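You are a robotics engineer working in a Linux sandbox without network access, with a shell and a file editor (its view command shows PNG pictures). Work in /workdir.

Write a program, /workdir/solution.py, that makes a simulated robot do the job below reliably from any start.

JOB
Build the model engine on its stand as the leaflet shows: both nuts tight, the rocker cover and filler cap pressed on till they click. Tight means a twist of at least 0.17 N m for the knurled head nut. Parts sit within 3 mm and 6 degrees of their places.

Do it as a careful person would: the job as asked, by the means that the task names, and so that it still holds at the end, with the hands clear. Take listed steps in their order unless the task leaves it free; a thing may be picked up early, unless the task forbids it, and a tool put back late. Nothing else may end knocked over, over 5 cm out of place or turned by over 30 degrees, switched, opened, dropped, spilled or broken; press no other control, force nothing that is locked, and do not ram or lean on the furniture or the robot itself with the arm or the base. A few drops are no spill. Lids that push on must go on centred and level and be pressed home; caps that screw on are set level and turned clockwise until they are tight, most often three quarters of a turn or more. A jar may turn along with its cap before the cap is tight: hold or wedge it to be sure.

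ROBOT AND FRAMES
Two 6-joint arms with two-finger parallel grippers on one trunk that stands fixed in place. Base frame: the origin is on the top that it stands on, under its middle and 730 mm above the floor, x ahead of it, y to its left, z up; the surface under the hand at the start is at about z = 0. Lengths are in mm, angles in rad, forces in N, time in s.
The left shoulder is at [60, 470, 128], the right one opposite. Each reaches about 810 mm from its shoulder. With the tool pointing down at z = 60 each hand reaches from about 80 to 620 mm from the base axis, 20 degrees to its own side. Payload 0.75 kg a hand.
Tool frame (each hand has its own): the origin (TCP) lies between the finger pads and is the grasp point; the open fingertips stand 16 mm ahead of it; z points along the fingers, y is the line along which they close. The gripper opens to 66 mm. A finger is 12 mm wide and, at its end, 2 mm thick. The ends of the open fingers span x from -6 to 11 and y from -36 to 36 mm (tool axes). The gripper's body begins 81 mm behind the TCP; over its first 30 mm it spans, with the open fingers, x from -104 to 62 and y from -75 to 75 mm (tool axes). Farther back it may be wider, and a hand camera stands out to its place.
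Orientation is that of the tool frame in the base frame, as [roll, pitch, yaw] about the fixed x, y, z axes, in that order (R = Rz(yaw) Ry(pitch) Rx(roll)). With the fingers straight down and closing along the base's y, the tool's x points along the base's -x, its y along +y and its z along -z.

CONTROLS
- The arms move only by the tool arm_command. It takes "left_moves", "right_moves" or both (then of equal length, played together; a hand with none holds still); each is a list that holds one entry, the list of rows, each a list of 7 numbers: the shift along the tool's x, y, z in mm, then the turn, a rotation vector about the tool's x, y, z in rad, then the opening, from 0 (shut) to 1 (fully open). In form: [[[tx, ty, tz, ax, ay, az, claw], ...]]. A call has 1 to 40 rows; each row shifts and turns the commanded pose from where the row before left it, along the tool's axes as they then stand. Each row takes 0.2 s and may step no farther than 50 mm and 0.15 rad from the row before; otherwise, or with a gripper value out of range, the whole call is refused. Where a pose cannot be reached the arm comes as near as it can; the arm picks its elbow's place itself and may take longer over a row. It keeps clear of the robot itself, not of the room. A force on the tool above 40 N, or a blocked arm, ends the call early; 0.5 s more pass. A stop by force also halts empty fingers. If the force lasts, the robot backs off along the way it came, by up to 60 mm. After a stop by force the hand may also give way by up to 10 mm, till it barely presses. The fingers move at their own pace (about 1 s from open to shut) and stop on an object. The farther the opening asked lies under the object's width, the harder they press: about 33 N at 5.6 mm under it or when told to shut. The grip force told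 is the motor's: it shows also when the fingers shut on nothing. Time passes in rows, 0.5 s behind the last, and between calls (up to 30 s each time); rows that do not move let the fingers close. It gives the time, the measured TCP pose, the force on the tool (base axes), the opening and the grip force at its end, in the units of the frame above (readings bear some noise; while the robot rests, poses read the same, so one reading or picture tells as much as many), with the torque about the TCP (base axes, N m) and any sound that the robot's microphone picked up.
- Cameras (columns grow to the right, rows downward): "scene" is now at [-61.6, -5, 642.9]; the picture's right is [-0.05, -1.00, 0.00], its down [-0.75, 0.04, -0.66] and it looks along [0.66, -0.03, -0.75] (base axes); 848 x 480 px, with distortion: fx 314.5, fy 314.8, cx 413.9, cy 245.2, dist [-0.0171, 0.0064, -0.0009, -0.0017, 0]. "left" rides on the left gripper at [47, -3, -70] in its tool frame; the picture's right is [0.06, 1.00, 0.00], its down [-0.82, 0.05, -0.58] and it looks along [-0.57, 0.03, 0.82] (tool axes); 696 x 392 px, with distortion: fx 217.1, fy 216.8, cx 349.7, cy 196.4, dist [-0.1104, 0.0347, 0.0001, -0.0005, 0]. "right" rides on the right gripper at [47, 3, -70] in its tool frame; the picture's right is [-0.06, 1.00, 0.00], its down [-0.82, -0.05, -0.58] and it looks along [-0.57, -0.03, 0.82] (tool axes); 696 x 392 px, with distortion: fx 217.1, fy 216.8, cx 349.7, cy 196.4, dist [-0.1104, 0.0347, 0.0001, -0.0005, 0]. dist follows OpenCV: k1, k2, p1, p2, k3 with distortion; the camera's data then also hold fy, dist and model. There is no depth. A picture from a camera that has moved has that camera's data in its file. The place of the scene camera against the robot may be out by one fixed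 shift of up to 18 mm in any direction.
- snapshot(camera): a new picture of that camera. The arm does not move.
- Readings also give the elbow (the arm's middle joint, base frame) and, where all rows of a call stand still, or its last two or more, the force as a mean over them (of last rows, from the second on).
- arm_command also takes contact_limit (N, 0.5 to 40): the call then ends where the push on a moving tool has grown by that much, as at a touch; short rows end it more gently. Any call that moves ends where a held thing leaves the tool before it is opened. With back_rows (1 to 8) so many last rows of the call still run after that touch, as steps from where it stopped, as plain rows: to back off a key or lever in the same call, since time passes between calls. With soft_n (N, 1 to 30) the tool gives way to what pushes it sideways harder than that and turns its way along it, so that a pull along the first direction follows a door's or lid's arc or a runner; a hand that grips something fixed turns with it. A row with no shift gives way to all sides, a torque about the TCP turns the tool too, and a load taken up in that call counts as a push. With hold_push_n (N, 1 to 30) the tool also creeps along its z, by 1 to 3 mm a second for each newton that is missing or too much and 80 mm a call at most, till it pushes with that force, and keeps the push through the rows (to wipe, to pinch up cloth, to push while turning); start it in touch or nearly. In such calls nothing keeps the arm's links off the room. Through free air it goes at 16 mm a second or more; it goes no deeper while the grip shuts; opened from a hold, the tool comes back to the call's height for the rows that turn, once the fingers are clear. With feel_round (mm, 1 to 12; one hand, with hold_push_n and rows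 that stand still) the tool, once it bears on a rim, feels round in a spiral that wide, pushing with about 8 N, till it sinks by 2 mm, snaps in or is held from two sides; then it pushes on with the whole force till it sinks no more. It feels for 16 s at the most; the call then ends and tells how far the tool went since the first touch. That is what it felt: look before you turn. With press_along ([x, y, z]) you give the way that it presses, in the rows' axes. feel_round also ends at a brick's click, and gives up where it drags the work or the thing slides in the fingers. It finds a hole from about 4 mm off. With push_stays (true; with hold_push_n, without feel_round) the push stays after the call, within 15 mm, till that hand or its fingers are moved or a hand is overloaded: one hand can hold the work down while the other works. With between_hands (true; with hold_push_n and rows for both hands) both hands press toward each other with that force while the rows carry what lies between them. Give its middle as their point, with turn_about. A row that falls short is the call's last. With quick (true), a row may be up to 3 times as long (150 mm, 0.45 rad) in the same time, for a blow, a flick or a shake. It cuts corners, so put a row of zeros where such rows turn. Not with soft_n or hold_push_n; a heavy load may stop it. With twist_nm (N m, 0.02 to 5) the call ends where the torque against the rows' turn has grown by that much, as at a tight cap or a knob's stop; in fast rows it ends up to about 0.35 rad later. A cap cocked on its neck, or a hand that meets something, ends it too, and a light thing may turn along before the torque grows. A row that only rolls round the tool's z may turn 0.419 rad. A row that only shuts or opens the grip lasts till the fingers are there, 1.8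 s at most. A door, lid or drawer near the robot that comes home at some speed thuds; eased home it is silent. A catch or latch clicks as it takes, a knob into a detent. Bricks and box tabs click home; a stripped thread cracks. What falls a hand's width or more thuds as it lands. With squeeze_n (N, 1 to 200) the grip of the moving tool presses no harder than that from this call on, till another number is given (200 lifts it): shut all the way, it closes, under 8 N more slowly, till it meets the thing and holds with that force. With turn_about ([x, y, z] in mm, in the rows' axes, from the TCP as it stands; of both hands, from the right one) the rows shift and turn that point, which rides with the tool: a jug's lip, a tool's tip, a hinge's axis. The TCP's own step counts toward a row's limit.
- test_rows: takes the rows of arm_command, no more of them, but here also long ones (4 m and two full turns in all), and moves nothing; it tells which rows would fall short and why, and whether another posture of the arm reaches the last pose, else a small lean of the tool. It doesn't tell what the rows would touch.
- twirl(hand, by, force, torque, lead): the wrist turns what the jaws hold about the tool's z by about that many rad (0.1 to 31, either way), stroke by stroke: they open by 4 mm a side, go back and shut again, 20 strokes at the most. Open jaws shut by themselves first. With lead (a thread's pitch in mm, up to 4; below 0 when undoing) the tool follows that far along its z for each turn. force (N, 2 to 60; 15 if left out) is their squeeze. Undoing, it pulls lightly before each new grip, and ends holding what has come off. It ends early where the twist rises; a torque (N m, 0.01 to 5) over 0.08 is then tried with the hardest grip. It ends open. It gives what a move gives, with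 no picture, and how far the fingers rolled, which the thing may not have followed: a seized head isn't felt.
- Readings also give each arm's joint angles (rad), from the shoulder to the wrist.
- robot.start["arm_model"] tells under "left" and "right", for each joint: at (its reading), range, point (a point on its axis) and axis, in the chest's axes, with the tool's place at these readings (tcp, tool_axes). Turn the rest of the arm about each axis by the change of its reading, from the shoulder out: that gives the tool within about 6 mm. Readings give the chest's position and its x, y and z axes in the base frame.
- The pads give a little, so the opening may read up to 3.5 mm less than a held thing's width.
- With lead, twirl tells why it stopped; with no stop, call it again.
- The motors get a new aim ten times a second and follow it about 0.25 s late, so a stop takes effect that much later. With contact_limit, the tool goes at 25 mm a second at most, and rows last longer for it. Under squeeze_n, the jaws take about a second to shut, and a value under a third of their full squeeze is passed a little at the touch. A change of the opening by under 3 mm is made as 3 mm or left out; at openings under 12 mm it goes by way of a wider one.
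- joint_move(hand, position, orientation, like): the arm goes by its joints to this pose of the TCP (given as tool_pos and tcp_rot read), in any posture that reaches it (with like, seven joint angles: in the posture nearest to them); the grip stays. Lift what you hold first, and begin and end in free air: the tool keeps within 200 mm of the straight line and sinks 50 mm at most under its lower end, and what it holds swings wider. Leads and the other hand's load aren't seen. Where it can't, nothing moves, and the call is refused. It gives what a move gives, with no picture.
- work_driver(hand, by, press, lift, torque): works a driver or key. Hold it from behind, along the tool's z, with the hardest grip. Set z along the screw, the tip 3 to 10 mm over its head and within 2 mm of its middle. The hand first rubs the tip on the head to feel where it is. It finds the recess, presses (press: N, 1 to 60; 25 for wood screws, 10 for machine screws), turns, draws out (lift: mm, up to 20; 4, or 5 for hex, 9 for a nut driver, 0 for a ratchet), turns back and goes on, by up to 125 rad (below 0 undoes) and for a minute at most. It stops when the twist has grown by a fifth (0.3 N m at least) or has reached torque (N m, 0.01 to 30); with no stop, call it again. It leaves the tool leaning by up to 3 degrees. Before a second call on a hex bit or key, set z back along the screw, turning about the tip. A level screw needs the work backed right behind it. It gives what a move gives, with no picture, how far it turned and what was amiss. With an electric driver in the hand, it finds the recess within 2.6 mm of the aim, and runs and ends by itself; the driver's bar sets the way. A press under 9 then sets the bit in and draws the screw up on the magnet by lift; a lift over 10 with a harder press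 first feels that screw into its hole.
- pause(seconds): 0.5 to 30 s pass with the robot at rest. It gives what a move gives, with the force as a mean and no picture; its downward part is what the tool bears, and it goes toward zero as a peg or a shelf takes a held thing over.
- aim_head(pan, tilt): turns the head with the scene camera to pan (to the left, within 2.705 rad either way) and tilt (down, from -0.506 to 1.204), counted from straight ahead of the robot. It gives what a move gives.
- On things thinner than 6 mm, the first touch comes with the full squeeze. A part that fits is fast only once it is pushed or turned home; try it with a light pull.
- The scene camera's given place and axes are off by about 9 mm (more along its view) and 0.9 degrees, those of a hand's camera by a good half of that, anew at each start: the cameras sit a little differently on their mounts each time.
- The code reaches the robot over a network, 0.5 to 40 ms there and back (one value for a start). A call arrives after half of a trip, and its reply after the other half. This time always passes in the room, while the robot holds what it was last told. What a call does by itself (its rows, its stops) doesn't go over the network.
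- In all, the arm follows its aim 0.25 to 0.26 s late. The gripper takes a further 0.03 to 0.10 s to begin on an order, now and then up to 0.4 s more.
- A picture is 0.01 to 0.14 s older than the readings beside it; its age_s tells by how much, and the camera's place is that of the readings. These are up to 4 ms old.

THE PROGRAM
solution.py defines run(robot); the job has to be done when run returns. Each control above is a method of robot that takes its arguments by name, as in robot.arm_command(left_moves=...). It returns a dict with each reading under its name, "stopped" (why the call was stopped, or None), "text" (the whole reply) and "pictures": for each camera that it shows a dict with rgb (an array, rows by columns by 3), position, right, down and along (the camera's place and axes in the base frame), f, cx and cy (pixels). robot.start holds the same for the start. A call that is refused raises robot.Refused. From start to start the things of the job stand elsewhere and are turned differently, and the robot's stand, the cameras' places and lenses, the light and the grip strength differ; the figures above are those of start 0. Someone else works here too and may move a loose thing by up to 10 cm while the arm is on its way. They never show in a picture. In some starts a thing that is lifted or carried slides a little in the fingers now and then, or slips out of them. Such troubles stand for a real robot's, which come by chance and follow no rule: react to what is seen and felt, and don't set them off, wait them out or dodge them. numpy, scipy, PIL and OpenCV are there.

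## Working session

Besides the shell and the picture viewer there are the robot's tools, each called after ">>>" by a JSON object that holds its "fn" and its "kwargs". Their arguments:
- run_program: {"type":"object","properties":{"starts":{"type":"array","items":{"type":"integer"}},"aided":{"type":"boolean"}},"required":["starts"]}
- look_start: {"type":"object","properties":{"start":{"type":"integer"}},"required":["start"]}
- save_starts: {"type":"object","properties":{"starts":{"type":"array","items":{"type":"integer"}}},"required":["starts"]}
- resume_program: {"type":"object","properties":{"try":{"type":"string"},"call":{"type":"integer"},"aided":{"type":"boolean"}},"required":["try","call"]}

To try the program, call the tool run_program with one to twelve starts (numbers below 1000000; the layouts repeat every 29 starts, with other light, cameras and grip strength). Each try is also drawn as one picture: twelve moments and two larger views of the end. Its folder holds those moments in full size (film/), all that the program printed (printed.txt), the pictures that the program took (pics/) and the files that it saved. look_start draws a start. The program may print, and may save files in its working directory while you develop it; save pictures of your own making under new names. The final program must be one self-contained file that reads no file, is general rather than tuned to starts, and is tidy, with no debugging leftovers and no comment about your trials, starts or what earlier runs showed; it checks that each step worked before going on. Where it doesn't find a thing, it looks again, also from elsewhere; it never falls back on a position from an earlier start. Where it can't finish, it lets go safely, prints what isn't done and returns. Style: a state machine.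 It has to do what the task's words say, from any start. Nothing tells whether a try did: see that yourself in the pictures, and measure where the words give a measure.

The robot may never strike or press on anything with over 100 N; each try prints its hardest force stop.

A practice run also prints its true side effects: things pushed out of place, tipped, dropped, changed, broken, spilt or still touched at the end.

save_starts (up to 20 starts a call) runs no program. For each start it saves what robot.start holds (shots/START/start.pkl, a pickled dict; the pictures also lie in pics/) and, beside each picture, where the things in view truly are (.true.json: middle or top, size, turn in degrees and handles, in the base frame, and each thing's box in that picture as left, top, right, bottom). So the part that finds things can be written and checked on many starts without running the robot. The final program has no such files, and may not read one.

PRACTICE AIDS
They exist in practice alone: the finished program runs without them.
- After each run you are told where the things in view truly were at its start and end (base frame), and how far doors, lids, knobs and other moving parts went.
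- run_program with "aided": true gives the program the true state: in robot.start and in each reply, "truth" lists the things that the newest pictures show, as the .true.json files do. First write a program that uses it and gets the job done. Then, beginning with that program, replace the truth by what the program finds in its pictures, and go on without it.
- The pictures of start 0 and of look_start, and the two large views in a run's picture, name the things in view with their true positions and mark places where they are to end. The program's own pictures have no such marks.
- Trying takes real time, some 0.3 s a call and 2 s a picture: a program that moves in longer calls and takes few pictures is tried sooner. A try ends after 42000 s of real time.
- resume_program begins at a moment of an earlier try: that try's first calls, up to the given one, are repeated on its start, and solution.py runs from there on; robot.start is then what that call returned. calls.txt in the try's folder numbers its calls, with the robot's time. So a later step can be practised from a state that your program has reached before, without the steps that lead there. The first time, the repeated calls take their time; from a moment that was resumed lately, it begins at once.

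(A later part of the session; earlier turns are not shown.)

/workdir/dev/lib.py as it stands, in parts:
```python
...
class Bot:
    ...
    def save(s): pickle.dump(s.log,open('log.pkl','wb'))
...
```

View /workdir/runs/080_start540/film.png

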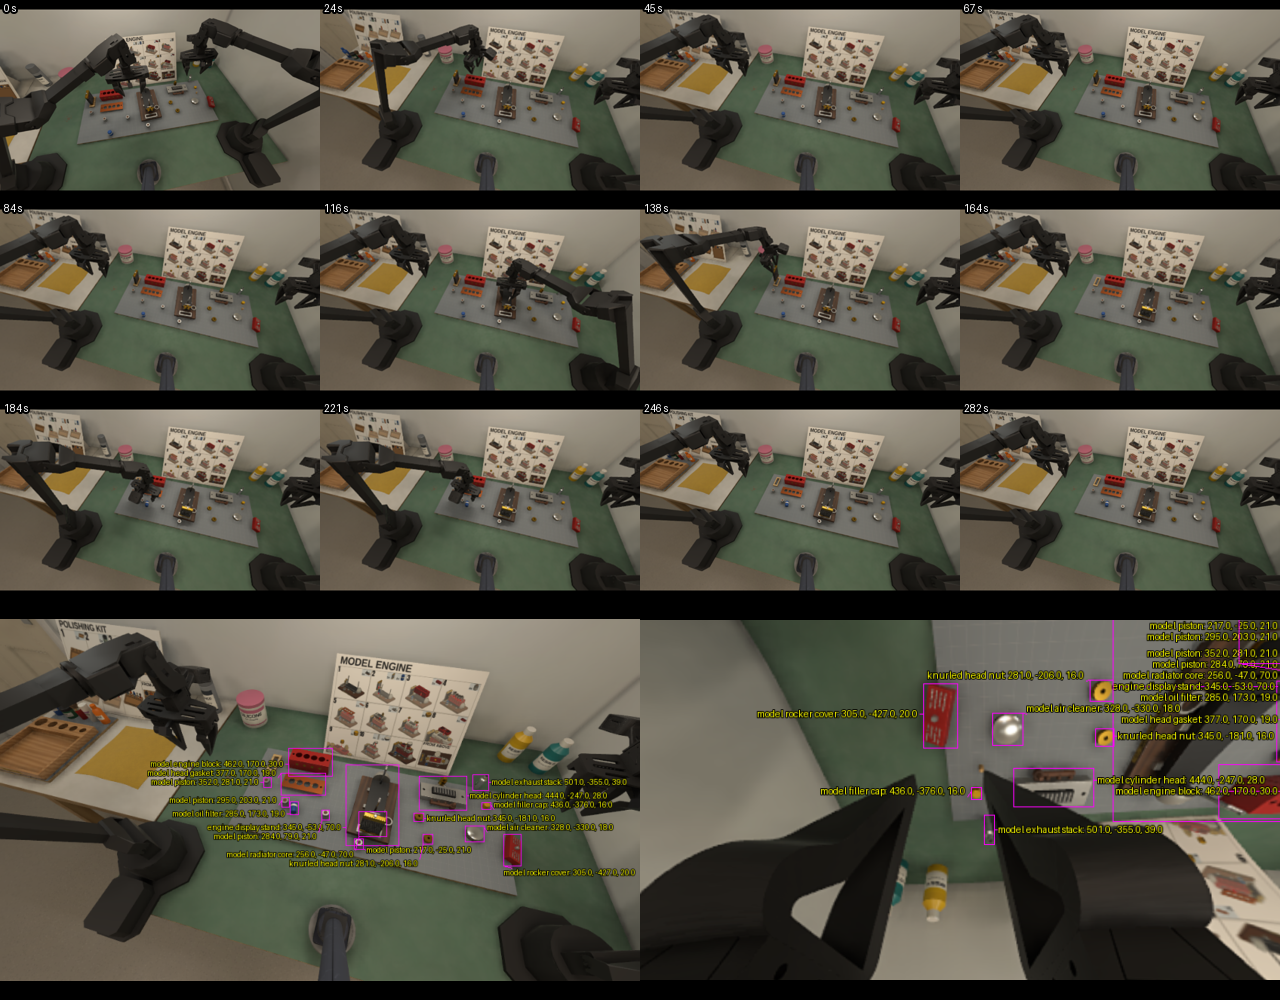

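```bash
cd /workdir; cat src/j_plan.py
```

```text
from i_finding import *
# ----------------------------------------------------------------------------
# Room for the hand, and ways through the air
# ----------------------------------------------------------------------------

PARKED = {'left': pose((270, 380, 230), DOWN), 'right': pose((300, -400, 230), DOWN)}


class Relief:
    """The height of everything on the table, in cells of 1 mm, widened by several margins."""

    CORNER, CELLS = np.array([-100.0, -700.0]), (850, 1400)
    MARGINS = (1, 3, 7, 14)
    CLUTTER, MAST = lattice((250, 400), (-700, 700), [150]), 55 * ring(12) + 700 * Z

    def __init__(self, world, *without, reserved=()):
        board = [lattice(*np.outer(BOARD_HALF, (-1, 1)), [BOARD_TOP]), self.CLUTTER] + FIXTURES.pieces()
        pieces = [apply(world.board.world, corners) for corners in board] + ROBOT.pieces() + [self.MAST, *reserved]
        pieces += [apply(part.world, corners) for part in {world.stand, world.leaflet, *world.present()} - {*without}
                   for corners in part.kind.shape.pieces() if not (part.mounted and part.name == 'gasket')]
        heights = np.zeros(self.CELLS, np.int16)
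        for corners in sorted(pieces, key=lambda corners: corners[:, 2].max()):
            hull = cv2.convexHull((corners[:, 1::-1] - self.CORNER[::-1]).round().astype(np.int32))
            cv2.fillConvexPoly(heights, hull, round(corners[:, 2].max()))
        self.maps = [cv2.dilate(heights, cv2.getStructuringElement(cv2.MORPH_ELLIPSE, (2 * m + 1,) * 2))
                     for m in self.MARGINS]

    def cells(self, points):
        cells = np.clip((points[..., :2] - self.CORNER + 0.5).astype(int), 0, np.array(self.CELLS) - 1)
        return cells[..., 0], cells[..., 1]

    def room(self, points, shyness=1.0):
        """The widest margin that the points keep; shyness is the share of it that they need below them too."""
        cells = self.cells(points)
        for margin, heights in zip(self.MARGINS[::-1], self.maps[::-1]):
            if (points[..., 2] - shyness * margin > heights[cells] - 0.6).all():
                return margin
        return 0

    def clearance(self, points):
        """How far points lie from the nearest thing that stands on the board or the table."""
        bare = self.maps[0] < BOARD_TOP + 3
        return cv2.distanceTransform(bare.astype(np.uint8), cv2.DIST_L2, 5)[self.cells(points)]


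def awkwardness(arm, relief, tool, rise, points, slant=0.35):
    """A cost for working at a pose and coming to it from above; infinite where that can't be done."""
    if tool[2, 2] > -0.6 or abs(tool[2, 1]) > slant:
        return np.inf
    strain = arm.strain(pose(rise * Z) @ tool)
    if strain > 1:
        return np.inf
    strain = max(strain, arm.strain(tool))
    room = relief.room(apply(tool, points) + 3 * Z, np.clip((TIP - points[:, 2] - 8) / 40, 0, 1))
    if strain > 1 or not room:
        return np.inf
    return 2 * strain ** 2 + 3 / room + 0.1 * abs(arm.tool.motors_for(tool)[5]) + 3 * abs(tool[2, 1])


def lifted(arm, tool, height=0):
    """The pose raised to a height, and drawn in towards the shoulder as far as it takes to reach it."""
    tool = pose(max(height - tool[2, 3], 0) * Z) @ tool
    wrist = apply(tool, -arm.linkage.links[2] * Z) - arm.linkage.shoulder
    beyond = length(wrist[:2]) - np.sqrt(max((arm.WRIST_REACH - 0.5) ** 2 - wrist[2] ** 2, 0))
    return pose(-max(beyond, 0) * unit(wrist * (1, 1, 0))) @ tool


def leaned(arm, tool, point):
    """The pose leant outward about a point of the tool, as far as it takes to reach it with a little to spare."""
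    pivot, wrist = apply(tool, [point, -arm.linkage.links[2] * Z])
    beyond = max(length(wrist - arm.linkage.shoulder) - arm.WRIST_REACH + 4, 0)
    lever = cross(wrist - pivot, unit(wrist - arm.linkage.shoulder))
    return pose(pivot, rot(-beyond * lever / (lever @ lever))) @ pose(-pivot) @ tool


def air_way(arm, relief, goal, points):
    """Motor angles that go up as far as needed, across and down to the goal."""
    here, best = arm.tool.world, None
    lowest = min(here[2, 3], goal[2, 3], 300)
    if length((goal - here)[:2, 3]) > 40:
        lowest = max(lowest, 80 - (points @ here[2, :3]).min())
    for height in np.arange(lowest, 330, 25):
        up, over = lifted(arm, here, height), lifted(arm, goal, height)
        shares = np.linspace(0, 1, 6)
        rise = [arm.tool.motors_for(blend(here, up, s)) for s in shares]
        fall = [arm.tool.motors_for(blend(over, goal, s)) for s in shares]
        way = arm.within_range(np.vstack([rise[:-1], np.linspace(rise[-1], fall[0], 50), fall[1:]]))
        tools = np.array([arm.tool.world_at(q) for q in way])
        rooms = [relief.room(apply(tool, points)) for tool in tools[5:-5]]
        cost = np.mean(1 / (np.array(rooms) + 0.01)) + height / 5000
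        if best is None or cost < best[0]:
            best = cost, way, tools
        if min(rooms) == relief.MARGINS[-1]:
            break
    _, way, tools = best
    steps = np.array([twist_of(inverse(a) @ b) for a, b in zip(tools, tools[1:])])
    rows = np.r_[0, np.cumsum(np.maximum(length(steps[:, :3]) / 40, length(steps[:, 3:]) / 0.13) + 1e-6)]
    ticks = np.arange(int(rows[-1]) + 3)
    ticks = np.cumsum(np.minimum(np.minimum(ticks + 1, ticks[::-1] + 0.4), 2.4))
    return np.array([np.interp(ticks / ticks[-1] * rows[-1], rows, q) for q in way.T]).T


def fly(world, arm, goal):
    """Takes a hand, with what it holds, through the air to a pose; nothing may pass between its fingers."""
    held = next((part for part in world.present() if part.parent is arm.tool), None)
    width = round(max(arm.width, arm.opening))
    between = [finger_points(share * width, side, 3) for share, side in product((0.2, 0.6), (-1, 1))]
    points = np.vstack([hand_points(width), *between])
    if held:
        points = np.vstack([points, apply(held.local, held.kind.shape.filling(10))])
    arm.follow(air_way(arm, Relief(world, held), goal, points), 1)


def park(world, but=None):
    for arm in world.arms:
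        if arm is not but and length((arm.tool.world - PARKED[arm.side])[:3, 3]) > 45:
            fly(world, arm, PARKED[arm.side])


def viewpoint(world, place, lowest=85, unlike=(), subject=None):
    """An arm and a pose from which its camera sees a place from close by, and not from where it was seen before."""
    options, relief = [], Relief(world)
    screens = [(part.kind.shape, inverse(part.world)) for part in world.present()
               if part is not subject and length(part.middle - place) < 160]
    around = place + 12 * ring(6)
    for arm in world.arms:
        for turn, lean, height in lattice((0, -50, 50, -100, 100, -140, 140), (0, 20, 35), lowest + np.r_[0, 30, 80]):
            axes = rot(bearing(place - arm.linkage.shoulder) * Z) @ rot(-lean * DEG * Y) @ rot(turn * DEG * Z) @ DOWN
            tool = lifted(arm, pose(place + height * Z - axes @ (-0.15 * height, 0, height) * (1, 1, 0), axes))
            eye = (tool @ arm.camera.local)[:3, 3]
            cost = awkwardness(arm, relief, tool, 0, hand_points(WIDEST) + 15 * Z) + length(eye - place) / 50
            cost += lean / 60 + length((tool - arm.tool.world)[:3, 3]) / 700 + abs(turn) / 300
            cost += sum(3 * shape.hides(apply(into, around), apply(into, eye), 0).mean() for shape, into in screens)
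            cost += sum(5 * max(0.7 - length(unit(eye - place) - unit(old - place)), 0) for old in unlike)
            options.append((cost, arm, tool))
    options.sort(key=lambda option: option[0])
    return next(((arm, tool) for cost, arm, tool in options if cost < np.inf and arm.may_go(tool)), (None, None))


def visit(world, place, *focus, **how):
    """Looks at a place with a hand's camera; gives nothing where none can get there."""
    arm, tool = viewpoint(world, place, **how)
    if arm:
        park(world, arm)
        arm.opening = WIDEST
        fly(world, arm, tool)
        return world.look(arm, *focus)


# ----------------------------------------------------------------------------
# Planning how to take a part and where to put it
# ----------------------------------------------------------------------------


@dataclass(eq=False)
class Grasp:
    tool: np.ndarray    # the tool's pose in the part's frame
    width: float
    cost: float = 0.0

    @property
    def opening(self):
        return min(self.width + 14, WIDEST)


def gripping(hold, lean, depth):
    """The tool's pose that leans about the y axis of a hold, with the fingertips so far beyond it."""
    return hold @ pose(NIL, DOWN @ rot(lean * Y)) @ pose((-2.5, 0, depth - TIP))


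def grasps_of(kind, leans):
    """The hand leans about the line of closing; beyond 30 degrees it takes a part by the very tips."""
    grasps = []
    for lean, lowest in product(np.multiply(leans, DEG), {kind.lowest, max(kind.lowest, 0)}):
        depth = (kind.pinch - lowest - 5 * abs(np.sin(lean))) / np.cos(lean) if abs(lean) < 31 * DEG else 5.0
        seen_end_on = kind.height > 50 and 15 * DEG < lean < 45 * DEG
        cost = 3 * abs(lean) + 2 * seen_end_on + 3 * (lowest > kind.lowest)
        grasps.append(Grasp(gripping(pose((kind.along, 0, kind.pinch)), lean, depth), kind.width, cost))
    return grasps


def turning_grasps(kind, leans):
    """Grasps from any side from which the hand does not run into the part."""
    if not kind.holds:
        return grasps_of(kind, leans)
    grasps = [Grasp(gripping(hold, lean * DEG, 5), width) for hold, width in kind.holds for lean in leans]
    return [grasp for grasp in grasps if not any(
        kind.shape.contains(apply(grasp.tool, hand_points(width))).any() for width in (grasp.width + 2, grasp.opening))]


@dataclass
class Move:
    """A part's way from one pose to another in one grip."""
    cost: float = np.inf
    part: Part = None
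    arm: Arm = None
    grasp: Grasp = None
    start: np.ndarray = None
    goal: np.ndarray = None
    mounts: bool = False


def cheapest(moves):
    return min([Move(), *moves], key=lambda move: move.cost)


class Planner:
    def __init__(self, world, part, seat=None):
        self.world, self.part, self.kind, self.seat = world, part, part.kind, seat
        self.relief, self.bulk = Relief(world, part), part.kind.shape.filling(10)
        self.grasps = grasps_of(part.kind, (0, 10, -10, 20, -20, 30, -30) + (40, -40) * (part.kind.ways == 2))

    def easiest(self, arm, grasp, choices, opening, rise):
        """Of some poses of the part, each with a cost of its own, the easiest in a grasp."""
        best, slant = (np.inf, None), 0.72 if self.kind.holds else 0.35
        for cost, place in choices:
            if cost + 0.25 < best[0]:
                cost += awkwardness(arm, self.relief, place @ grasp.tool, rise, hand_points(opening), slant)
                if cost < best[0] and arm.may_go(place @ grasp.tool):
                    best = cost, place
        return best

    def takings(self, start, grasps):
        """The ways to pick the part up from a pose."""
        if self.kind.ways == ROUND and abs(start[2, 2]) < 0.99:
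            start = start @ spin(bearing(start[2]))
        choices = [(0, start @ turn) for turn in self.kind.alike]
        for arm, grasp in product(self.world.arms, grasps):
            cost, place = self.easiest(arm, grasp, choices, grasp.opening, 40)
            if cost < np.inf:
                yield Move(cost, self.part, arm, grasp, place)

    @cached_property
    def mountings(self):
        kind = self.kind
        choices = [(0, self.seat @ pose(kind.rest * Z) @ turn) for turn in kind.alike]
        return {(arm, grasp): self.easiest(arm, grasp, choices, kind.width + 7, kind.depth - kind.rest + 13)
                for arm, grasp in product(self.world.arms, self.grasps)}

    def direct(self, start):
        moves = []
        for move in self.takings(start, self.grasps):
            cost, goal = self.mountings[move.arm, move.grasp]
            moves.append(replace(move, cost=move.cost + cost + move.grasp.cost, goal=goal, mounts=True))
        return cheapest(moves)

    def free_places(self, reserved):
        places, relief = apply(self.world.board.world, BOARD_GRID), Relief(self.world, self.part, reserved=reserved)
        to_edge, size = (BOARD_HALF - np.abs(BOARD_GRID[:, :2])).min(1), self.kind.size
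        room, chosen = np.minimum(relief.clearance(places), to_edge + 10), []
        while len(chosen) < 8 and room.max() > (size + 28 if len(chosen) > 3 else min(size, 45) + 8):
            chosen.append(places[room.argmax()])
            room[length(places - chosen[-1]) < 75] = 0
        return chosen

    def resting(self, place, axes):
        """The part's poses at a place, tilted like these axes, for all headings in which it has room."""
        foot = (self.kind.shape.corners @ axes[2]).min() * Z + axes[:, 2] * self.kind.pinch * (1, 1, 0)
        poses = [pose(place) @ spin(heading * DEG) @ pose(-foot, axes) for heading in range(0, 360, 15)]
        return [rest for rest in poses if self.relief.room(apply(rest, self.bulk) + Z, 0) >= 7]

    def set_down(self, takings, choices):
        choices, best = sorted(choices, key=lambda choice: choice[0]), Move()
        for move in takings:
            if move.cost < best.cost:
                cost, goal = self.easiest(move.arm, move.grasp, choices, move.grasp.opening, 40)
                if goal is not None:
                    cost += sum(4 * (1 + (end @ move.grasp.tool)[2, 2]) for end in (move.start, goal))
                    best = cheapest([best, replace(move, cost=move.cost + cost, goal=goal)])
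        return best

    def upright_goals(self, places):
        """Poses from which the part can be mounted, each with the cost of that."""
        kind, goals = self.kind, []
        foot = length(kind.shape.corners[kind.shape.corners[:, 2] < 1, :2]).min()
        slack = min(0.35 * np.arctan2(foot, kind.height / 2), 15 * DEG)
        for place in places:
            onward = self.direct(pose(place) @ spin(bearing(self.seat[:3, 0]))).cost
            for share in (0, 0.5, -0.5, 1, -1) if kind.ways == ROUND else [0]:
                for goal in self.resting(place, rot(share * slack * Y)):
                    cost = onward if kind.ways == ROUND else self.direct(goal).cost
                    goals.append((cost + 1.5 * abs(share) + length(place - self.part.middle) / 600, goal))
        return goals

    def halfway_goals(self, places, attitudes, grasps):
        """Poses from which the part can be turned on in one of these grasps, each with the cost of that."""
        return [(2 * cheapest(self.takings(goal, grasps)).cost, goal)
                for place, axes in product(places, attitudes) for goal in self.resting(place, axes)]

    def detour(self, *reserved):
        """A move that stands the part up, or else gives it a quarter turn, or else only brings it into the open."""
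        kind, start, places = self.kind, self.part.world, self.free_places(reserved)
        takings = sorted(self.takings(start, turning_grasps(kind, np.arange(-180, 180, 7.5))),
                         key=lambda move: move.cost)
        move = self.set_down(takings, self.upright_goals(places))
        if kind.thin or tilt_of(start) < 20 * DEG or not takings:
            return move
        slanting = turning_grasps(kind, (45, -45, 135, -135))
        up = max((X, -X, Y, -Y, Z, -Z), key=start[2, :3].dot)
        for extra, attitudes, grasps in (
                (6, [rot(swing(end, Z)) for end in (X, -X)], [grasp for grasp in slanting if grasp.tool[2, 2] < -0.5]),
                (12, [start[:3, :3] @ rot(swing(up, start[2, :3]))], slanting)):
            if move.cost > extra + 3:
                other = self.set_down(takings, self.halfway_goals(places, attitudes, grasps))
                move = cheapest([move, replace(other, cost=other.cost + extra)])
        return move

    def next_move(self):
        """A part that leans on something may shift as it is taken, so it is rather stood up in the open first."""
        upright = tilt_of(self.part.world) < 7 * DEG
        move = self.direct(self.part.world) if upright or self.kind.ways != ROUND else Move()
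        if move.arm and (self.kind.has_holder or (upright and move.cost < 6)):
            return move
        return cheapest([replace(move, cost=move.cost + 10 * (not upright)), self.detour()])


FINGERTIP = np.array([2.5, WIDEST / 2 + 2, TIP])


def piston_push(world, mouth):
    """An arm, its axes and the fingertip with which it can go down a bore."""
    relief, options = Relief(world), []
    for arm, side, lean, heading in product(world.arms, (-1, 1), (0, 12, -12), range(0, 360, 15)):
        tip, axes = FINGERTIP * (1, side, 1), mouth[:3, :3] @ rot(heading * DEG * Z) @ DOWN @ rot(lean * DEG * Y)
        tool = pose(mouth[:3, 3] - axes @ tip, axes)
        travel = twist_of(inverse(arm.tool.world) @ tool)
        cost = awkwardness(arm, relief, pose(5 * Z) @ tool, 25, hand_points(WIDEST)) + abs(lean) / 10
        options.append((cost + length(travel[:3]) / 400 + length(travel[3:]) / 8, arm, axes, tip))
    cost, arm, axes, tip = min(options, key=lambda option: option[0])
    return arm if cost < np.inf else None, axes, tip


def over_nut(seat, roll):
    """The tool's pose for turning a nut, with the fingertips about as high as the valve gear."""
    return seat @ pose((6 + TIP) * Z) @ spin(roll) @ pose(NIL, DOWN)


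def outward(arm, seat):
    return bearing(seat[:3, 3] - arm.linkage.shoulder) - bearing(seat[:3, 0])


def turning_strain(arm, seat):
    return arm.strain(pose(10 * Z) @ over_nut(seat, outward(arm, seat)))


class StandPlanner:
    """Plans a small shift of the stand, where the large parts and the nuts could not be reached on it otherwise."""

    SHIFTS, TURNS = np.vstack([r * ring(24) for r in (20, 30, 42, 60, 80)]), (0, 12, -12, 24, -24, 36, -36)
    BULK, SUPPORTS = STAND.shape.filling(10), np.vstack([0.9 * STAND.shape.corners[:8:2], NIL])

    def __init__(self, world):
        self.world, self.start, self.needs = world, world.stand.world, []
        self.small = [part for part in world.present() if part.kind.ways == ROUND]
        self.relief = Relief(world, world.stand, *self.small)
        for part in world.present():
            if part.kind.host == 'stand' and part.kind.ways != ROUND:
                planner, over = Planner(world, part), pose(part.kind.seats[0]) @ pose((part.kind.depth + 15) * Z)
                self.needs.append([(move.arm, over @ turn @ move.grasp.tool) for turn in part.kind.alike
                                   for move in planner.takings(part.world, planner.grasps)])

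    def strain(self, place):
        nuts = [min(turning_strain(arm, place @ pose((x, 0, HEAD_TOP))) for arm in self.world.arms) for x in STUDS]
        return max(nuts + [min(arm.strain(place @ tool) for arm, tool in need) for need in self.needs if need])

    def stays_level(self, place):
        """Neither its feet nor its middle may come up to the board's edge, from either side."""
        before, after = (np.array([self.world.edge_near(point)[1] for point in apply(end, self.SUPPORTS)])
                         for end in (self.start, place))
        return (after * np.sign(before) > np.minimum(np.abs(before), (12, 12, 12, 12, 40)) - 1).all()

    def swept(self, place):
        return np.vstack([apply(blend(self.start, place, share), self.BULK) for share in (0.5, 1)])

    def in_the_way(self, place):
        swept = self.swept(place)[:, None, :2]
        return [part for part in self.small if length(part.middle - place[:3, 3]) < 200
                and length(swept - apply(part.world, part.kind.shape.corners)[:, :2]).min() < 9]

    def next_move(self, bearable):
        """The shift, or first the move of a small part that is in its way; none while the strain is bearable."""
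        world, now, choices = self.world, self.strain(self.start), []
        if now < bearable:
            return Move()
        for shift, turn in product(self.SHIFTS, self.TURNS):
            goal = pose(self.start[:3, 3] + shift, rot(turn * DEG * Z) @ self.start[:3, :3])
            room = self.stays_level(goal) and self.relief.room(self.swept(goal) + 6 * Z, 0)
            if room >= 7 and (after := self.strain(goal)) < min(now - 0.1, 0.9):
                choices.append((4 * after ** 2 + length(shift) / 40 + abs(turn) / 25 + 7 / room
                                + 3 * (len(self.in_the_way(goal)) + (length(shift) > 45) + (abs(turn) > 25)), goal))
        planner = Planner(world, world.stand)
        planner.relief = Relief(world)
        takings = list(planner.takings(self.start, planner.grasps))
        planner.relief = self.relief
        move = planner.set_down(takings, choices)
        if move.arm and (obstacles := self.in_the_way(move.goal)):
            return Planner(world, obstacles[0], move.goal @ pose(STUD_TOP * Z)).detour(self.swept(move.goal))
        return move
```

```bash
cd /workdir; cmp solution.py sol_076.py && echo same; ls runs/080_start540; ls runs/080_start540/pics | wc -l; ls runs/080_start540/pics | tail -60 | tr '\n' ' '; awk '{print substr($0,1,110)}' runs/080_start540/calls.txt | sed -n '225,380p'
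```

```text
same
calls.txt
film
film.png
pics
printed.txt
solution.py
134
104_left.json 104_left.png 107_left.json 107_left.png 108_scene.json 108_scene.png 110_left.json 110_left.png 112_left.json 112_left.png 113_scene.json 113_scene.png 115_left.json 115_left.png 117_left.json 117_left.png 125_left.json 125_left.png 128_left.json 128_left.png 138_right.json 138_right.png 140_right.json 140_right.png 143_scene.json 143_scene.png 145_left.json 145_left.png 147_left.json 147_left.png 186_scene.json 186_scene.png 188_left.json 188_left.png 190_left.json 190_left.png 229_scene.json 229_scene.png 231_left.json 231_left.png 233_left.json 233_left.png 272_scene.json 272_scene.png 274_left.json 274_left.png 276_left.json 276_left.png 316_scene.json 316_scene.png 318_left.json 318_left.png 320_left.json 320_left.png 360_scene.json 360_scene.png 362_left.json 362_left.png 364_left.json 364_left.png 225 220.5 s test_rows
226 220.6 s test_rows
227 220.6 s test_rows
228 220.7 s test_rows
229 220.7 s test_rows
230 220.7 s test_rows
231 220.8 s test_rows
232 220.9 s test_rows
233 220.9 s test_rows
234 221.0 s test_rows
235 221.0 s test_rows
236 221.1 s test_rows
237 221.1 s test_rows
238 221.1 s test_rows
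239 221.2 s test_rows
240 221.2 s test_rows
241 221.3 s test_rows
242 221.3 s test_rows
243 221.4 s test_rows
244 221.4 s test_rows
245 221.4 s test_rows
246 221.5 s test_rows
247 228.1 s arm_command
248 228.1 s snapshot
249 231.5 s arm_command
250 231.5 s snapshot
251 236.8 s arm_command
252 236.9 s snapshot
253 237.7 s test_rows
254 237.8 s test_rows
255 237.8 s test_rows
256 237.9 s test_rows
257 237.9 s test_rows
258 237.9 s test_rows
259 238.1 s test_rows
260 238.3 s test_rows
261 238.3 s test_rows
262 238.3 s test_rows
263 238.4 s test_rows
264 238.4 s test_rows
265 238.5 s test_rows
266 238.5 s test_rows
267 238.6 s test_rows
268 238.6 s test_rows
269 238.6 s test_rows
270 238.7 s test_rows
271 238.7 s test_rows
272 238.8 s test_rows
273 238.8 s test_rows
274 238.9 s test_rows
275 238.9 s test_rows
276 239.0 s test_rows
277 239.0 s test_rows
278 239.1 s test_rows
279 239.1 s test_rows
280 239.2 s test_rows
281 239.2 s test_rows
282 239.2 s test_rows
283 239.3 s test_rows
284 239.3 s test_rows
285 239.4 s test_rows
286 239.4 s test_rows
287 239.4 s test_rows
288 239.5 s test_rows
289 239.5 s test_rows
290 246.2 s arm_command
291 246.2 s snapshot
292 249.5 s arm_command
293 249.6 s snapshot
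294 254.9 s arm_command
295 254.9 s snapshot
296 255.8 s test_rows
297 255.8 s test_rows
298 255.9 s test_rows
299 255.9 s test_rows
300 255.9 s test_rows
301 256.0 s test_rows
302 256.1 s test_rows
303 256.3 s test_rows
304 256.3 s test_rows
305 256.4 s test_rows
306 256.4 s test_rows
307 256.5 s test_rows
308 256.5 s test_rows
309 256.6 s test_rows
310 256.6 s test_rows
311 256.6 s test_rows
312 256.7 s test_rows
313 256.7 s test_rows
314 256.8 s test_rows
315 256.8 s test_rows
316 256.9 s test_rows
317 256.9 s test_rows
318 257.0 s test_rows
319 257.0 s test_rows
320 257.1 s test_rows
321 257.1 s test_rows
322 257.2 s test_rows
323 257.2 s test_rows
324 257.3 s test_rows
325 257.3 s test_rows
326 257.4 s test_rows
327 257.4 s test_rows
328 257.4 s test_rows
329 257.5 s test_rows
330 257.5 s test_rows
331 257.6 s test_rows
332 257.6 s test_rows
333 264.2 s arm_command
334 264.2 s snapshot
335 267.6 s arm_command
336 267.6 s snapshot
337 272.9 s arm_command
338 272.9 s snapshot
339 273.8 s test_rows
340 273.8 s test_rows
341 273.9 s test_rows
342 273.9 s test_rows
343 274.0 s test_rows
344 274.0 s test_rows
345 274.1 s test_rows
346 274.3 s test_rows
347 274.3 s test_rows
348 274.4 s test_rows
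349 274.4 s test_rows
350 274.5 s test_rows
351 274.5 s test_rows
352 274.5 s test_rows
353 274.6 s test_rows
354 274.6 s test_rows
355 274.7 s test_rows
356 274.7 s test_rows
357 274.7 s test_rows
358 274.8 s test_rows
359 274.8 s test_rows
360 274.9 s test_rows
361 274.9 s test_rows
362 275.0 s test_rows
363 275.1 s test_rows
364 275.1 s test_rows
365 275.2 s test_rows
366 275.2 s test_rows
367 275.2 s test_rows
368 275.3 s test_rows
369 275.3 s test_rows
370 275.4 s test_rows
371 275.4 s test_rows
372 275.5 s test_rows
373 275.5 s test_rows
374 275.6 s test_rows
375 275.6 s test_rows
376 282.2 s arm_command
```

```bash
cd /workdir; cat src/m_job.py; cat dev/stub.sh; cat /tmp/w.py; cat dev/t_plan.py
```

```text
from l_handling import *
# ----------------------------------------------------------------------------
# The job, as a state machine: each state does one thing and names the next
# ----------------------------------------------------------------------------


class Job:
    MOST_SETBACKS, MOST_MOVES, MOST_PLACES, MOST_STROKES = 5, 10, 45, 16

    def __init__(self, robot):
        self.robot, self.world = robot, World(robot)
        self.scout = Scout(self.world)
        self.steps = [(kind, seat) for kind in KINDS for seat in kind.seats]
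        self.handling, self.trouble = None, ''
        self.setbacks = self.moves = self.drags = self.strokes = 0

    def run(self, state):
        while state:
            try:
                state = state()
            except (Setback, Stopped, self.robot.Refused) as trouble:
                print('Setback:', trouble)
                self.trouble, self.setbacks = str(trouble), self.setbacks + 1
                if state == self.finish:
                    break
                state = self.recover if self.setbacks <= self.MOST_SETBACKS else self.finish
            if state and any('crash' in arm.heard for arm in self.world.arms):
                state = self.give_up('something was heard to break')
        if self.steps:
            print(f'Given up ({self.trouble}). Not done:', ', '.join(kind.name for kind, _ in self.steps))
        else:
            print('The engine is built.')

    def give_up(self, trouble):
        self.trouble = trouble
        return self.finish

    def survey(self):
        for arm in self.world.arms:
            arm.take_aim(arm.linkage.angles(PARKED[arm.side]))
        for pan in (0.0, 0.25, -0.25):
            self.scout.survey(pan)
            if self.world.stand.found and self.world.named('radiator').found:
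                break
        return self.calibrate if self.world.stand.found else self.give_up('the stand was not found')

    def calibrate(self):
        for arm in self.world.arms:
            if not arm.calibrated:
                park(self.world, arm)
                if self.scout.calibrate(arm) < 4:
                    raise Setback(f'the {arm.side} camera did not see the parts')
                arm.calibrated = True
        return self.search

    def search(self):
        if self.scout.missing_large():
            park(self.world)
            self.scout.survey(0.15 * (self.setbacks % 3 - 1))
        if not self.world.stand.found:
            raise Setback('the stand was not found')
        self.scout.search(self.MOST_PLACES)
        if not self.loose_parts():
            raise Setback(f'no {self.steps[0][0].name} was found')
        return self.choose

    def loose_parts(self):
        return [part for part in self.world.present() if part.kind is self.steps[0][0] and not part.mounted]

    def choose(self):
        if not self.steps:
            return self.finish
        world, (kind, seat), self.handling = self.world, self.steps[0], None
        if not self.loose_parts() or not world.stand.found:
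            return self.search
        self.moves += 1
        if self.moves > self.MOST_MOVES:
            return self.give_up(f'the {kind.name} could not be brought to its place')
        move = StandPlanner(world).next_move(0.8 + 0.1 * self.drags) if kind is KINDS[0] else Move()
        if not move.arm:
            place = world.named(kind.host).world @ pose(seat)
            for part in sorted(self.loose_parts(), key=lambda part: (round(tilt_of(part.world)), part.middle[0])):
                move = Planner(world, part, place).next_move()
                if move.arm:
                    break
            else:
                for part in self.loose_parts():
                    part.found = False
                raise Setback(f'the {kind.name} is out of reach')
        self.handling, self.strokes = Handling(world, move, seat), 0
        return self.pick

    def pick(self):
        handling = self.handling
        if not handling.reach():
            return self.choose if handling.part.found else self.search
        handling.take()
        if handling.kind is STAND:
            return self.drag
        return self.insert if handling.move.mounts else self.set_down

    def drag(self):
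        self.drags += 1
        self.handling.drag()
        return self.choose

    def set_down(self):
        self.handling.set_down()
        return self.choose if self.handling.part.found else self.search

    def insert(self):
        self.handling.carry()
        self.handling.insert()
        return self.fasten()

    def fasten(self):
        return {'piston': self.push, 'nut': self.face_nut}.get(self.handling.kind.name, self.check)

    def push(self):
        if not self.handling.push_piston():
            raise Setback('the piston stuck in its bore')
        return self.check

    def face_nut(self):
        self.handling.face_nut()
        return self.screw

    def screw(self):
        self.strokes += 1
        if self.strokes > self.MOST_STROKES:
            return self.give_up('the nut did not get tight')
        return self.tighten if self.handling.stroke(slowly=self.strokes > 5) or self.strokes > 9 else self.screw

    def tighten(self):
        return self.check if self.handling.tighten() else self.screw

    def check(self):
        """Sees that the part sits in its place; one that went home but does not show is sought on the table."""
        handling, part = self.handling, self.handling.part
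        part.found = seen = handling.look_at_seat()
        if not seen:
            self.scout.search(5)
            if not part.mounted:
                raise Setback(f'the {part.name} fell off its seat')
        part.found = True
        if (seen and not handling.in_place()) or (part.kind.clicks and not handling.clicked):
            if part.name != 'nut':
                part.hand_to(GROUND)
                part.mounted = False
            raise Setback(f'the {part.name} is not home')
        if not seen:
            print(f'The {part.name} was felt to go home and is not on the table, but does not show on its seat.')
        self.steps.pop(0)
        self.handling, self.setbacks, self.moves = None, 0, 0
        return self.choose

    def recover(self):
        """Frees the hands after a setback, and takes the job up again where it stands."""
        if not all(arm.calibrated for arm in self.world.arms):
            return self.calibrate if self.world.stand.found else self.survey
        handling = self.handling
        if handling is None:
            return self.search
        arm, part = handling.arm, handling.part
        arm.read(self.robot.pause(seconds=1.0))
        if part.held and part.kind is not STAND and not handling.slipped:
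            handling.get_clear()
            if part.kind.ways == ROUND or (self.setbacks % 2 == 0 and not part.kind.has_holder):
                handling.turn_back()
            return self.insert if handling.move.mounts else self.set_down
        arm.jaws(max(arm.opening, handling.grasp.width + 8))
        if part.held:
            handling.write_off()
        if part.mounted:
            handling.find_stand()
            return self.fasten()
        handling.rise(30)
        return self.choose if part.found else self.search

    def finish(self):
        """Puts down what is still in a hand, and takes the hands clear."""
        handling = self.handling
        if handling and handling.part.held and handling.kind is STAND:
            handling.release(GROUND, WIDEST)
        elif handling and handling.part.held:
            handling.turn_back()
            handling.set_down()
        if self.world.board.found:
            park(self.world)


def run(robot):
    job = Job(robot)
    job.run(job.survey)
#!/bin/bash
# stub.sh [RUN CALL] ; env STOP='expr using job,name'
{ echo "import sys; sys.path[:0]=['/workdir/dev']"; echo "import harness,x_job"
[ -n "$STOP" ] && echo "x_job.STOP[0]=lambda job,name: $STOP"
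if [ -n "$1" ]; then echo "def run(robot): harness.main(robot,x_job.body,resume=('$1',$2))"; else echo "def run(robot): harness.main(robot,x_job.body)"; fi; } > /workdir/solution.py
import sys;sys.path[:0]=['/workdir/dev','/workdir/src']
from x_job import *
import harness
class Fake:
    def test_rows(s,**k): return {'text':'every row is in reach'}
harness.REC[0]=Fake()
for n in (813,873):
    try: job,name=pickle.load(open(f'/workdir/runs/079_start526/ck/{n}.pkl','rb'))
    except FileNotFoundError: continue
    relink(job);w=job.world;p=w.named('rocker cover');h=w.named('head')
    print(n,p.world[:3,3],'tilt',round(tilt_of(p.world)/DEG,1),p.world[2,:3]*57,'head',h.world[:3,3],round(tilt_of(h.world)/DEG,1))
    P=Planner(w,p,h.world@pose(p.kind.seats[0]))
    print(' mountings',[round(c,1) for c,_ in P.mountings.values()]);print(' takings',[round(m.cost,1) for m in P.takings(p.world,P.grasps)])
    g=P.grasps[0];pts=apply(p.world@g.tool,hand_points(g.opening));print(' lowest tip over floor',(pts[:,2]-w.floor_at(pts)).min())
    print(' next',P.next_move().cost)
from col import *
from m_job import *
import json
def may_go(s,T):
    W=apply(T,hand_points(66))-s.linkage.shoulder*Y;W[:,1]=abs(W[:,1])
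    return min(length(np.maximum(W-(114,40,43),0)).min()-59.6,np.hypot(np.maximum(length(W[:,:2]-(38,0))-52,0),np.maximum(W[:,2]-128,0)).min()-12)>4
Arm.may_go=may_go
def load(run,n):
    import x_job
    job,name=pickle.load(open(f'/workdir/runs/{run}/ck/{n}.pkl','rb'));x_job.relink(job);return job
def true_world(s):
    st=pickle.load(open(f'shots/{s}/start.pkl','rb'));T={}
    class F: start=st
    for c in('scene','left','right'):
        try: T.update({(t['name'],tuple(t['centre'])):t for t in json.load(open(f'shots/{s}/pics/000_{c}.true.json'))['things']})
        except FileNotFoundError: pass
    w=World(F)
    for a in w.arms: a.stands_at(PARKED[a.side])
    g=tpose([t for t in T.values() if tname(t['name'])=='gasket'][0]);w.board.local=pose(g[:3,3]*(1,1,0),g[:3,:3])@spin(90*DEG)@pose((-30,-212,0));w.leaflet.put(w.board,pose((178,0,0)),spread(1,1))
    for t in T.values():
        k=tname(t['name'])
        if not k: continue
        p=next(p for p in [w.stand]+w.parts if p.name==k and not p.found);P=tpose(t)
        if t['tilt']>(.5 if k=='stand' else 3):
            out,_=w.edge_near(np.array(t['centre']));A=rot(t['tilt']*DEG*cross(Z,out))@rot(t['yaw']*DEG*Z);P=pose(t['centre'],A)@pose(-p.kind.height/2*Z)
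        p.put(GROUND,P,spread(1,1));p.found=True
    return w
if __name__=='__main__':
  for r in sys.argv[1:]:
    w=true_world(r);o=[]
    for i in range(4):
        t0=time.time();m=StandPlanner(w).next_move(.8+.1*sum("stand" in x for x in o))
        if not m.arm: break
        o.append(f'MOVE {m.part.name} {time.time()-t0:.0f}s {m.arm.side} {m.cost:.1f} {(m.goal-m.start)[:2,3]} {twist_of(inverse(m.start)@m.goal)[5]/DEG:.0f}');m.part.local=m.goal
    for k in KINDS:
        for seat in k.seats:
            ps=sorted([p for p in w.parts if p.kind is k and p.found and not p.mounted],key=lambda part: (round(tilt_of(part.world)), part.middle[0]))
            p=(ps or [p for p in w.parts if p.kind is k and not p.mounted])[0];S=w.named(k.host).world@pose(seat);d=[]
            for i in range(4*bool(ps)):
                T0=tilt_of(p.world)/DEG;m=Planner(w,p,S).next_move()
                if not m.arm: d.append('NO');break
                if not m.mounts or m.cost>2.9 or i: d.append(f'T{T0:.0f}'*int(T0>3)+f'{m.arm.side[0]}{m.cost:.1f}/'+','.join(str(round(180-tilt_of(e@m.grasp.tool)/DEG)) for e in (m.start,m.goal)[m.mounts:]))
                if m.mounts: break
                p.local=m.goal if tilt_of(m.goal)>.7 else pose((*m.goal[:2,3],9))@spin(bearing(m.goal[:3,0]))
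            if d: o.append(k.name[-5:]+':'+'>'.join(d))
            p.put(w.named(k.host),pose(seat),spread(1,1));p.mounted=p.found=True
            if k.name=='piston':
                a,ax,tip=piston_push(w,S@pose(25*Z))
                if not a or ax[2,2]>-.99: o.append('push'+('12' if a else 'NO'))
    print(r,*o,flush=True)
```

```bash
cd /workdir; ls runs/069_start482/ck | sort -n | head -30 | tr '\n' ' '; ls runs/080_start540/pics/*.png | sed 's/.*\///' | tr '\n' ' '; grep -v test_rows runs/080_start540/calls.txt | sed -n '60,175p' | tr '\n' ';'; python3 - <<'E'
from PIL import Image
import glob
fs=['108_scene','110_left','112_left','115_left','117_left','125_left','128_left','138_right','140_right','145_left','147_left','364_left']
W=Image.new('RGB',(3*560,4*316))
for i,f in enumerate(fs):
    W.paste(Image.open(f'runs/080_start540/pics/{f}.png').resize((560,316)),((i%3)*560,(i//3)*316))
W.save('pics/a.png')
E
```

```text
4.pkl 27.pkl 51.pkl 61.pkl 65.pkl 74.pkl 86.pkl 102.pkl 104.pkl 111.pkl 123.pkl 156.pkl 158.pkl 170.pkl 204.pkl 206.pkl 235.pkl 247.pkl 262.pkl 269.pkl 271.pkl 275.pkl 285.pkl 288.pkl 292.pkl 305.pkl 318.pkl 327.pkl 329.pkl 341.pkl 000_left.png 000_right.png 000_scene.png 004_scene.png 007_scene.png 010_left.png 012_left.png 015_left.png 017_left.png 018_left.png 021_left.png 025_right.png 028_right.png 030_right.png 033_right.png 034_right.png 036_right.png 039_scene.png 041_left.png 044_left.png 046_left.png 049_left.png 052_left.png 056_right.png 058_right.png 061_right.png 063_right.png 065_right.png 068_right.png 071_right.png 073_right.png 075_right.png 079_right.png 084_right.png 097_left.png 099_left.png 101_left.png 104_left.png 107_left.png 108_scene.png 110_left.png 112_left.png 113_scene.png 115_left.png 117_left.png 125_left.png 128_left.png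 138_right.png 140_right.png 143_scene.png 145_left.png 147_left.png 186_scene.png 188_left.png 190_left.png 229_scene.png 231_left.png 233_left.png 272_scene.png 274_left.png 276_left.png 316_scene.png 318_left.png 320_left.png 360_scene.png 362_left.png 364_left.png 61 113.1 s snapshot;62 114.4 s arm_command;63 116.2 s arm_command;64 116.3 s snapshot;65 118.2 s arm_command;66 120.5 s arm_command;67 122.9 s arm_command;68 122.9 s snapshot;78 127.0 s arm_command;79 130.7 s arm_command;80 130.8 s snapshot;81 132.1 s arm_command;82 132.1 s snapshot;83 133.6 s arm_command;84 133.6 s snapshot;85 134.9 s arm_command;86 136.5 s arm_command;87 136.6 s snapshot;88 138.4 s arm_command;89 138.4 s snapshot;90 138.6 s snapshot;91 143.1 s arm_command;92 143.1 s snapshot;93 144.6 s arm_command;94 144.6 s snapshot;95 144.8 s snapshot;96 146.6 s arm_command;97 146.6 s snapshot;98 148.5 s arm_command;99 148.5 s snapshot;100 150.2 s arm_command;101 151.2 s arm_command;102 152.5 s arm_command;103 153.7 s arm_command;104 154.8 s arm_command;105 156.0 s arm_command;106 156.0 s snapshot;107 157.4 s arm_command;108 159.4 s arm_command;109 159.4 s snapshot;116 163.6 s arm_command;117 168.2 s arm_command;118 168.2 s snapshot;119 169.3 s arm_command;120 169.4 s snapshot;121 174.1 s arm_command;122 174.2 s snapshot;123 177.5 s arm_command;124 177.5 s snapshot;125 182.9 s arm_command;126 182.9 s snapshot;163 192.1 s arm_command;164 192.2 s snapshot;165 195.5 s arm_command;166 195.5 s snapshot;167 200.8 s arm_command;168 200.9 s snapshot;205 210.2 s arm_command;206 210.2 s snapshot;207 213.5 s arm_command;208 213.6 s snapshot;209 218.9 s arm_command;210 218.9 s snapshot;247 228.1 s arm_command;248 228.1 s snapshot;249 231.5 s arm_command;250 231.5 s snapshot;251 236.8 s arm_command;252 236.9 s snapshot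;290 246.2 s arm_command;291 246.2 s snapshot;292 249.5 s arm_command;293 249.6 s snapshot;294 254.9 s arm_command;295 254.9 s snapshot;333 264.2 s arm_command;334 264.2 s snapshot;335 267.6 s arm_command;336 267.6 s snapshot;337 272.9 s arm_command;338 272.9 s snapshot;376 282.2 s arm_command;
```

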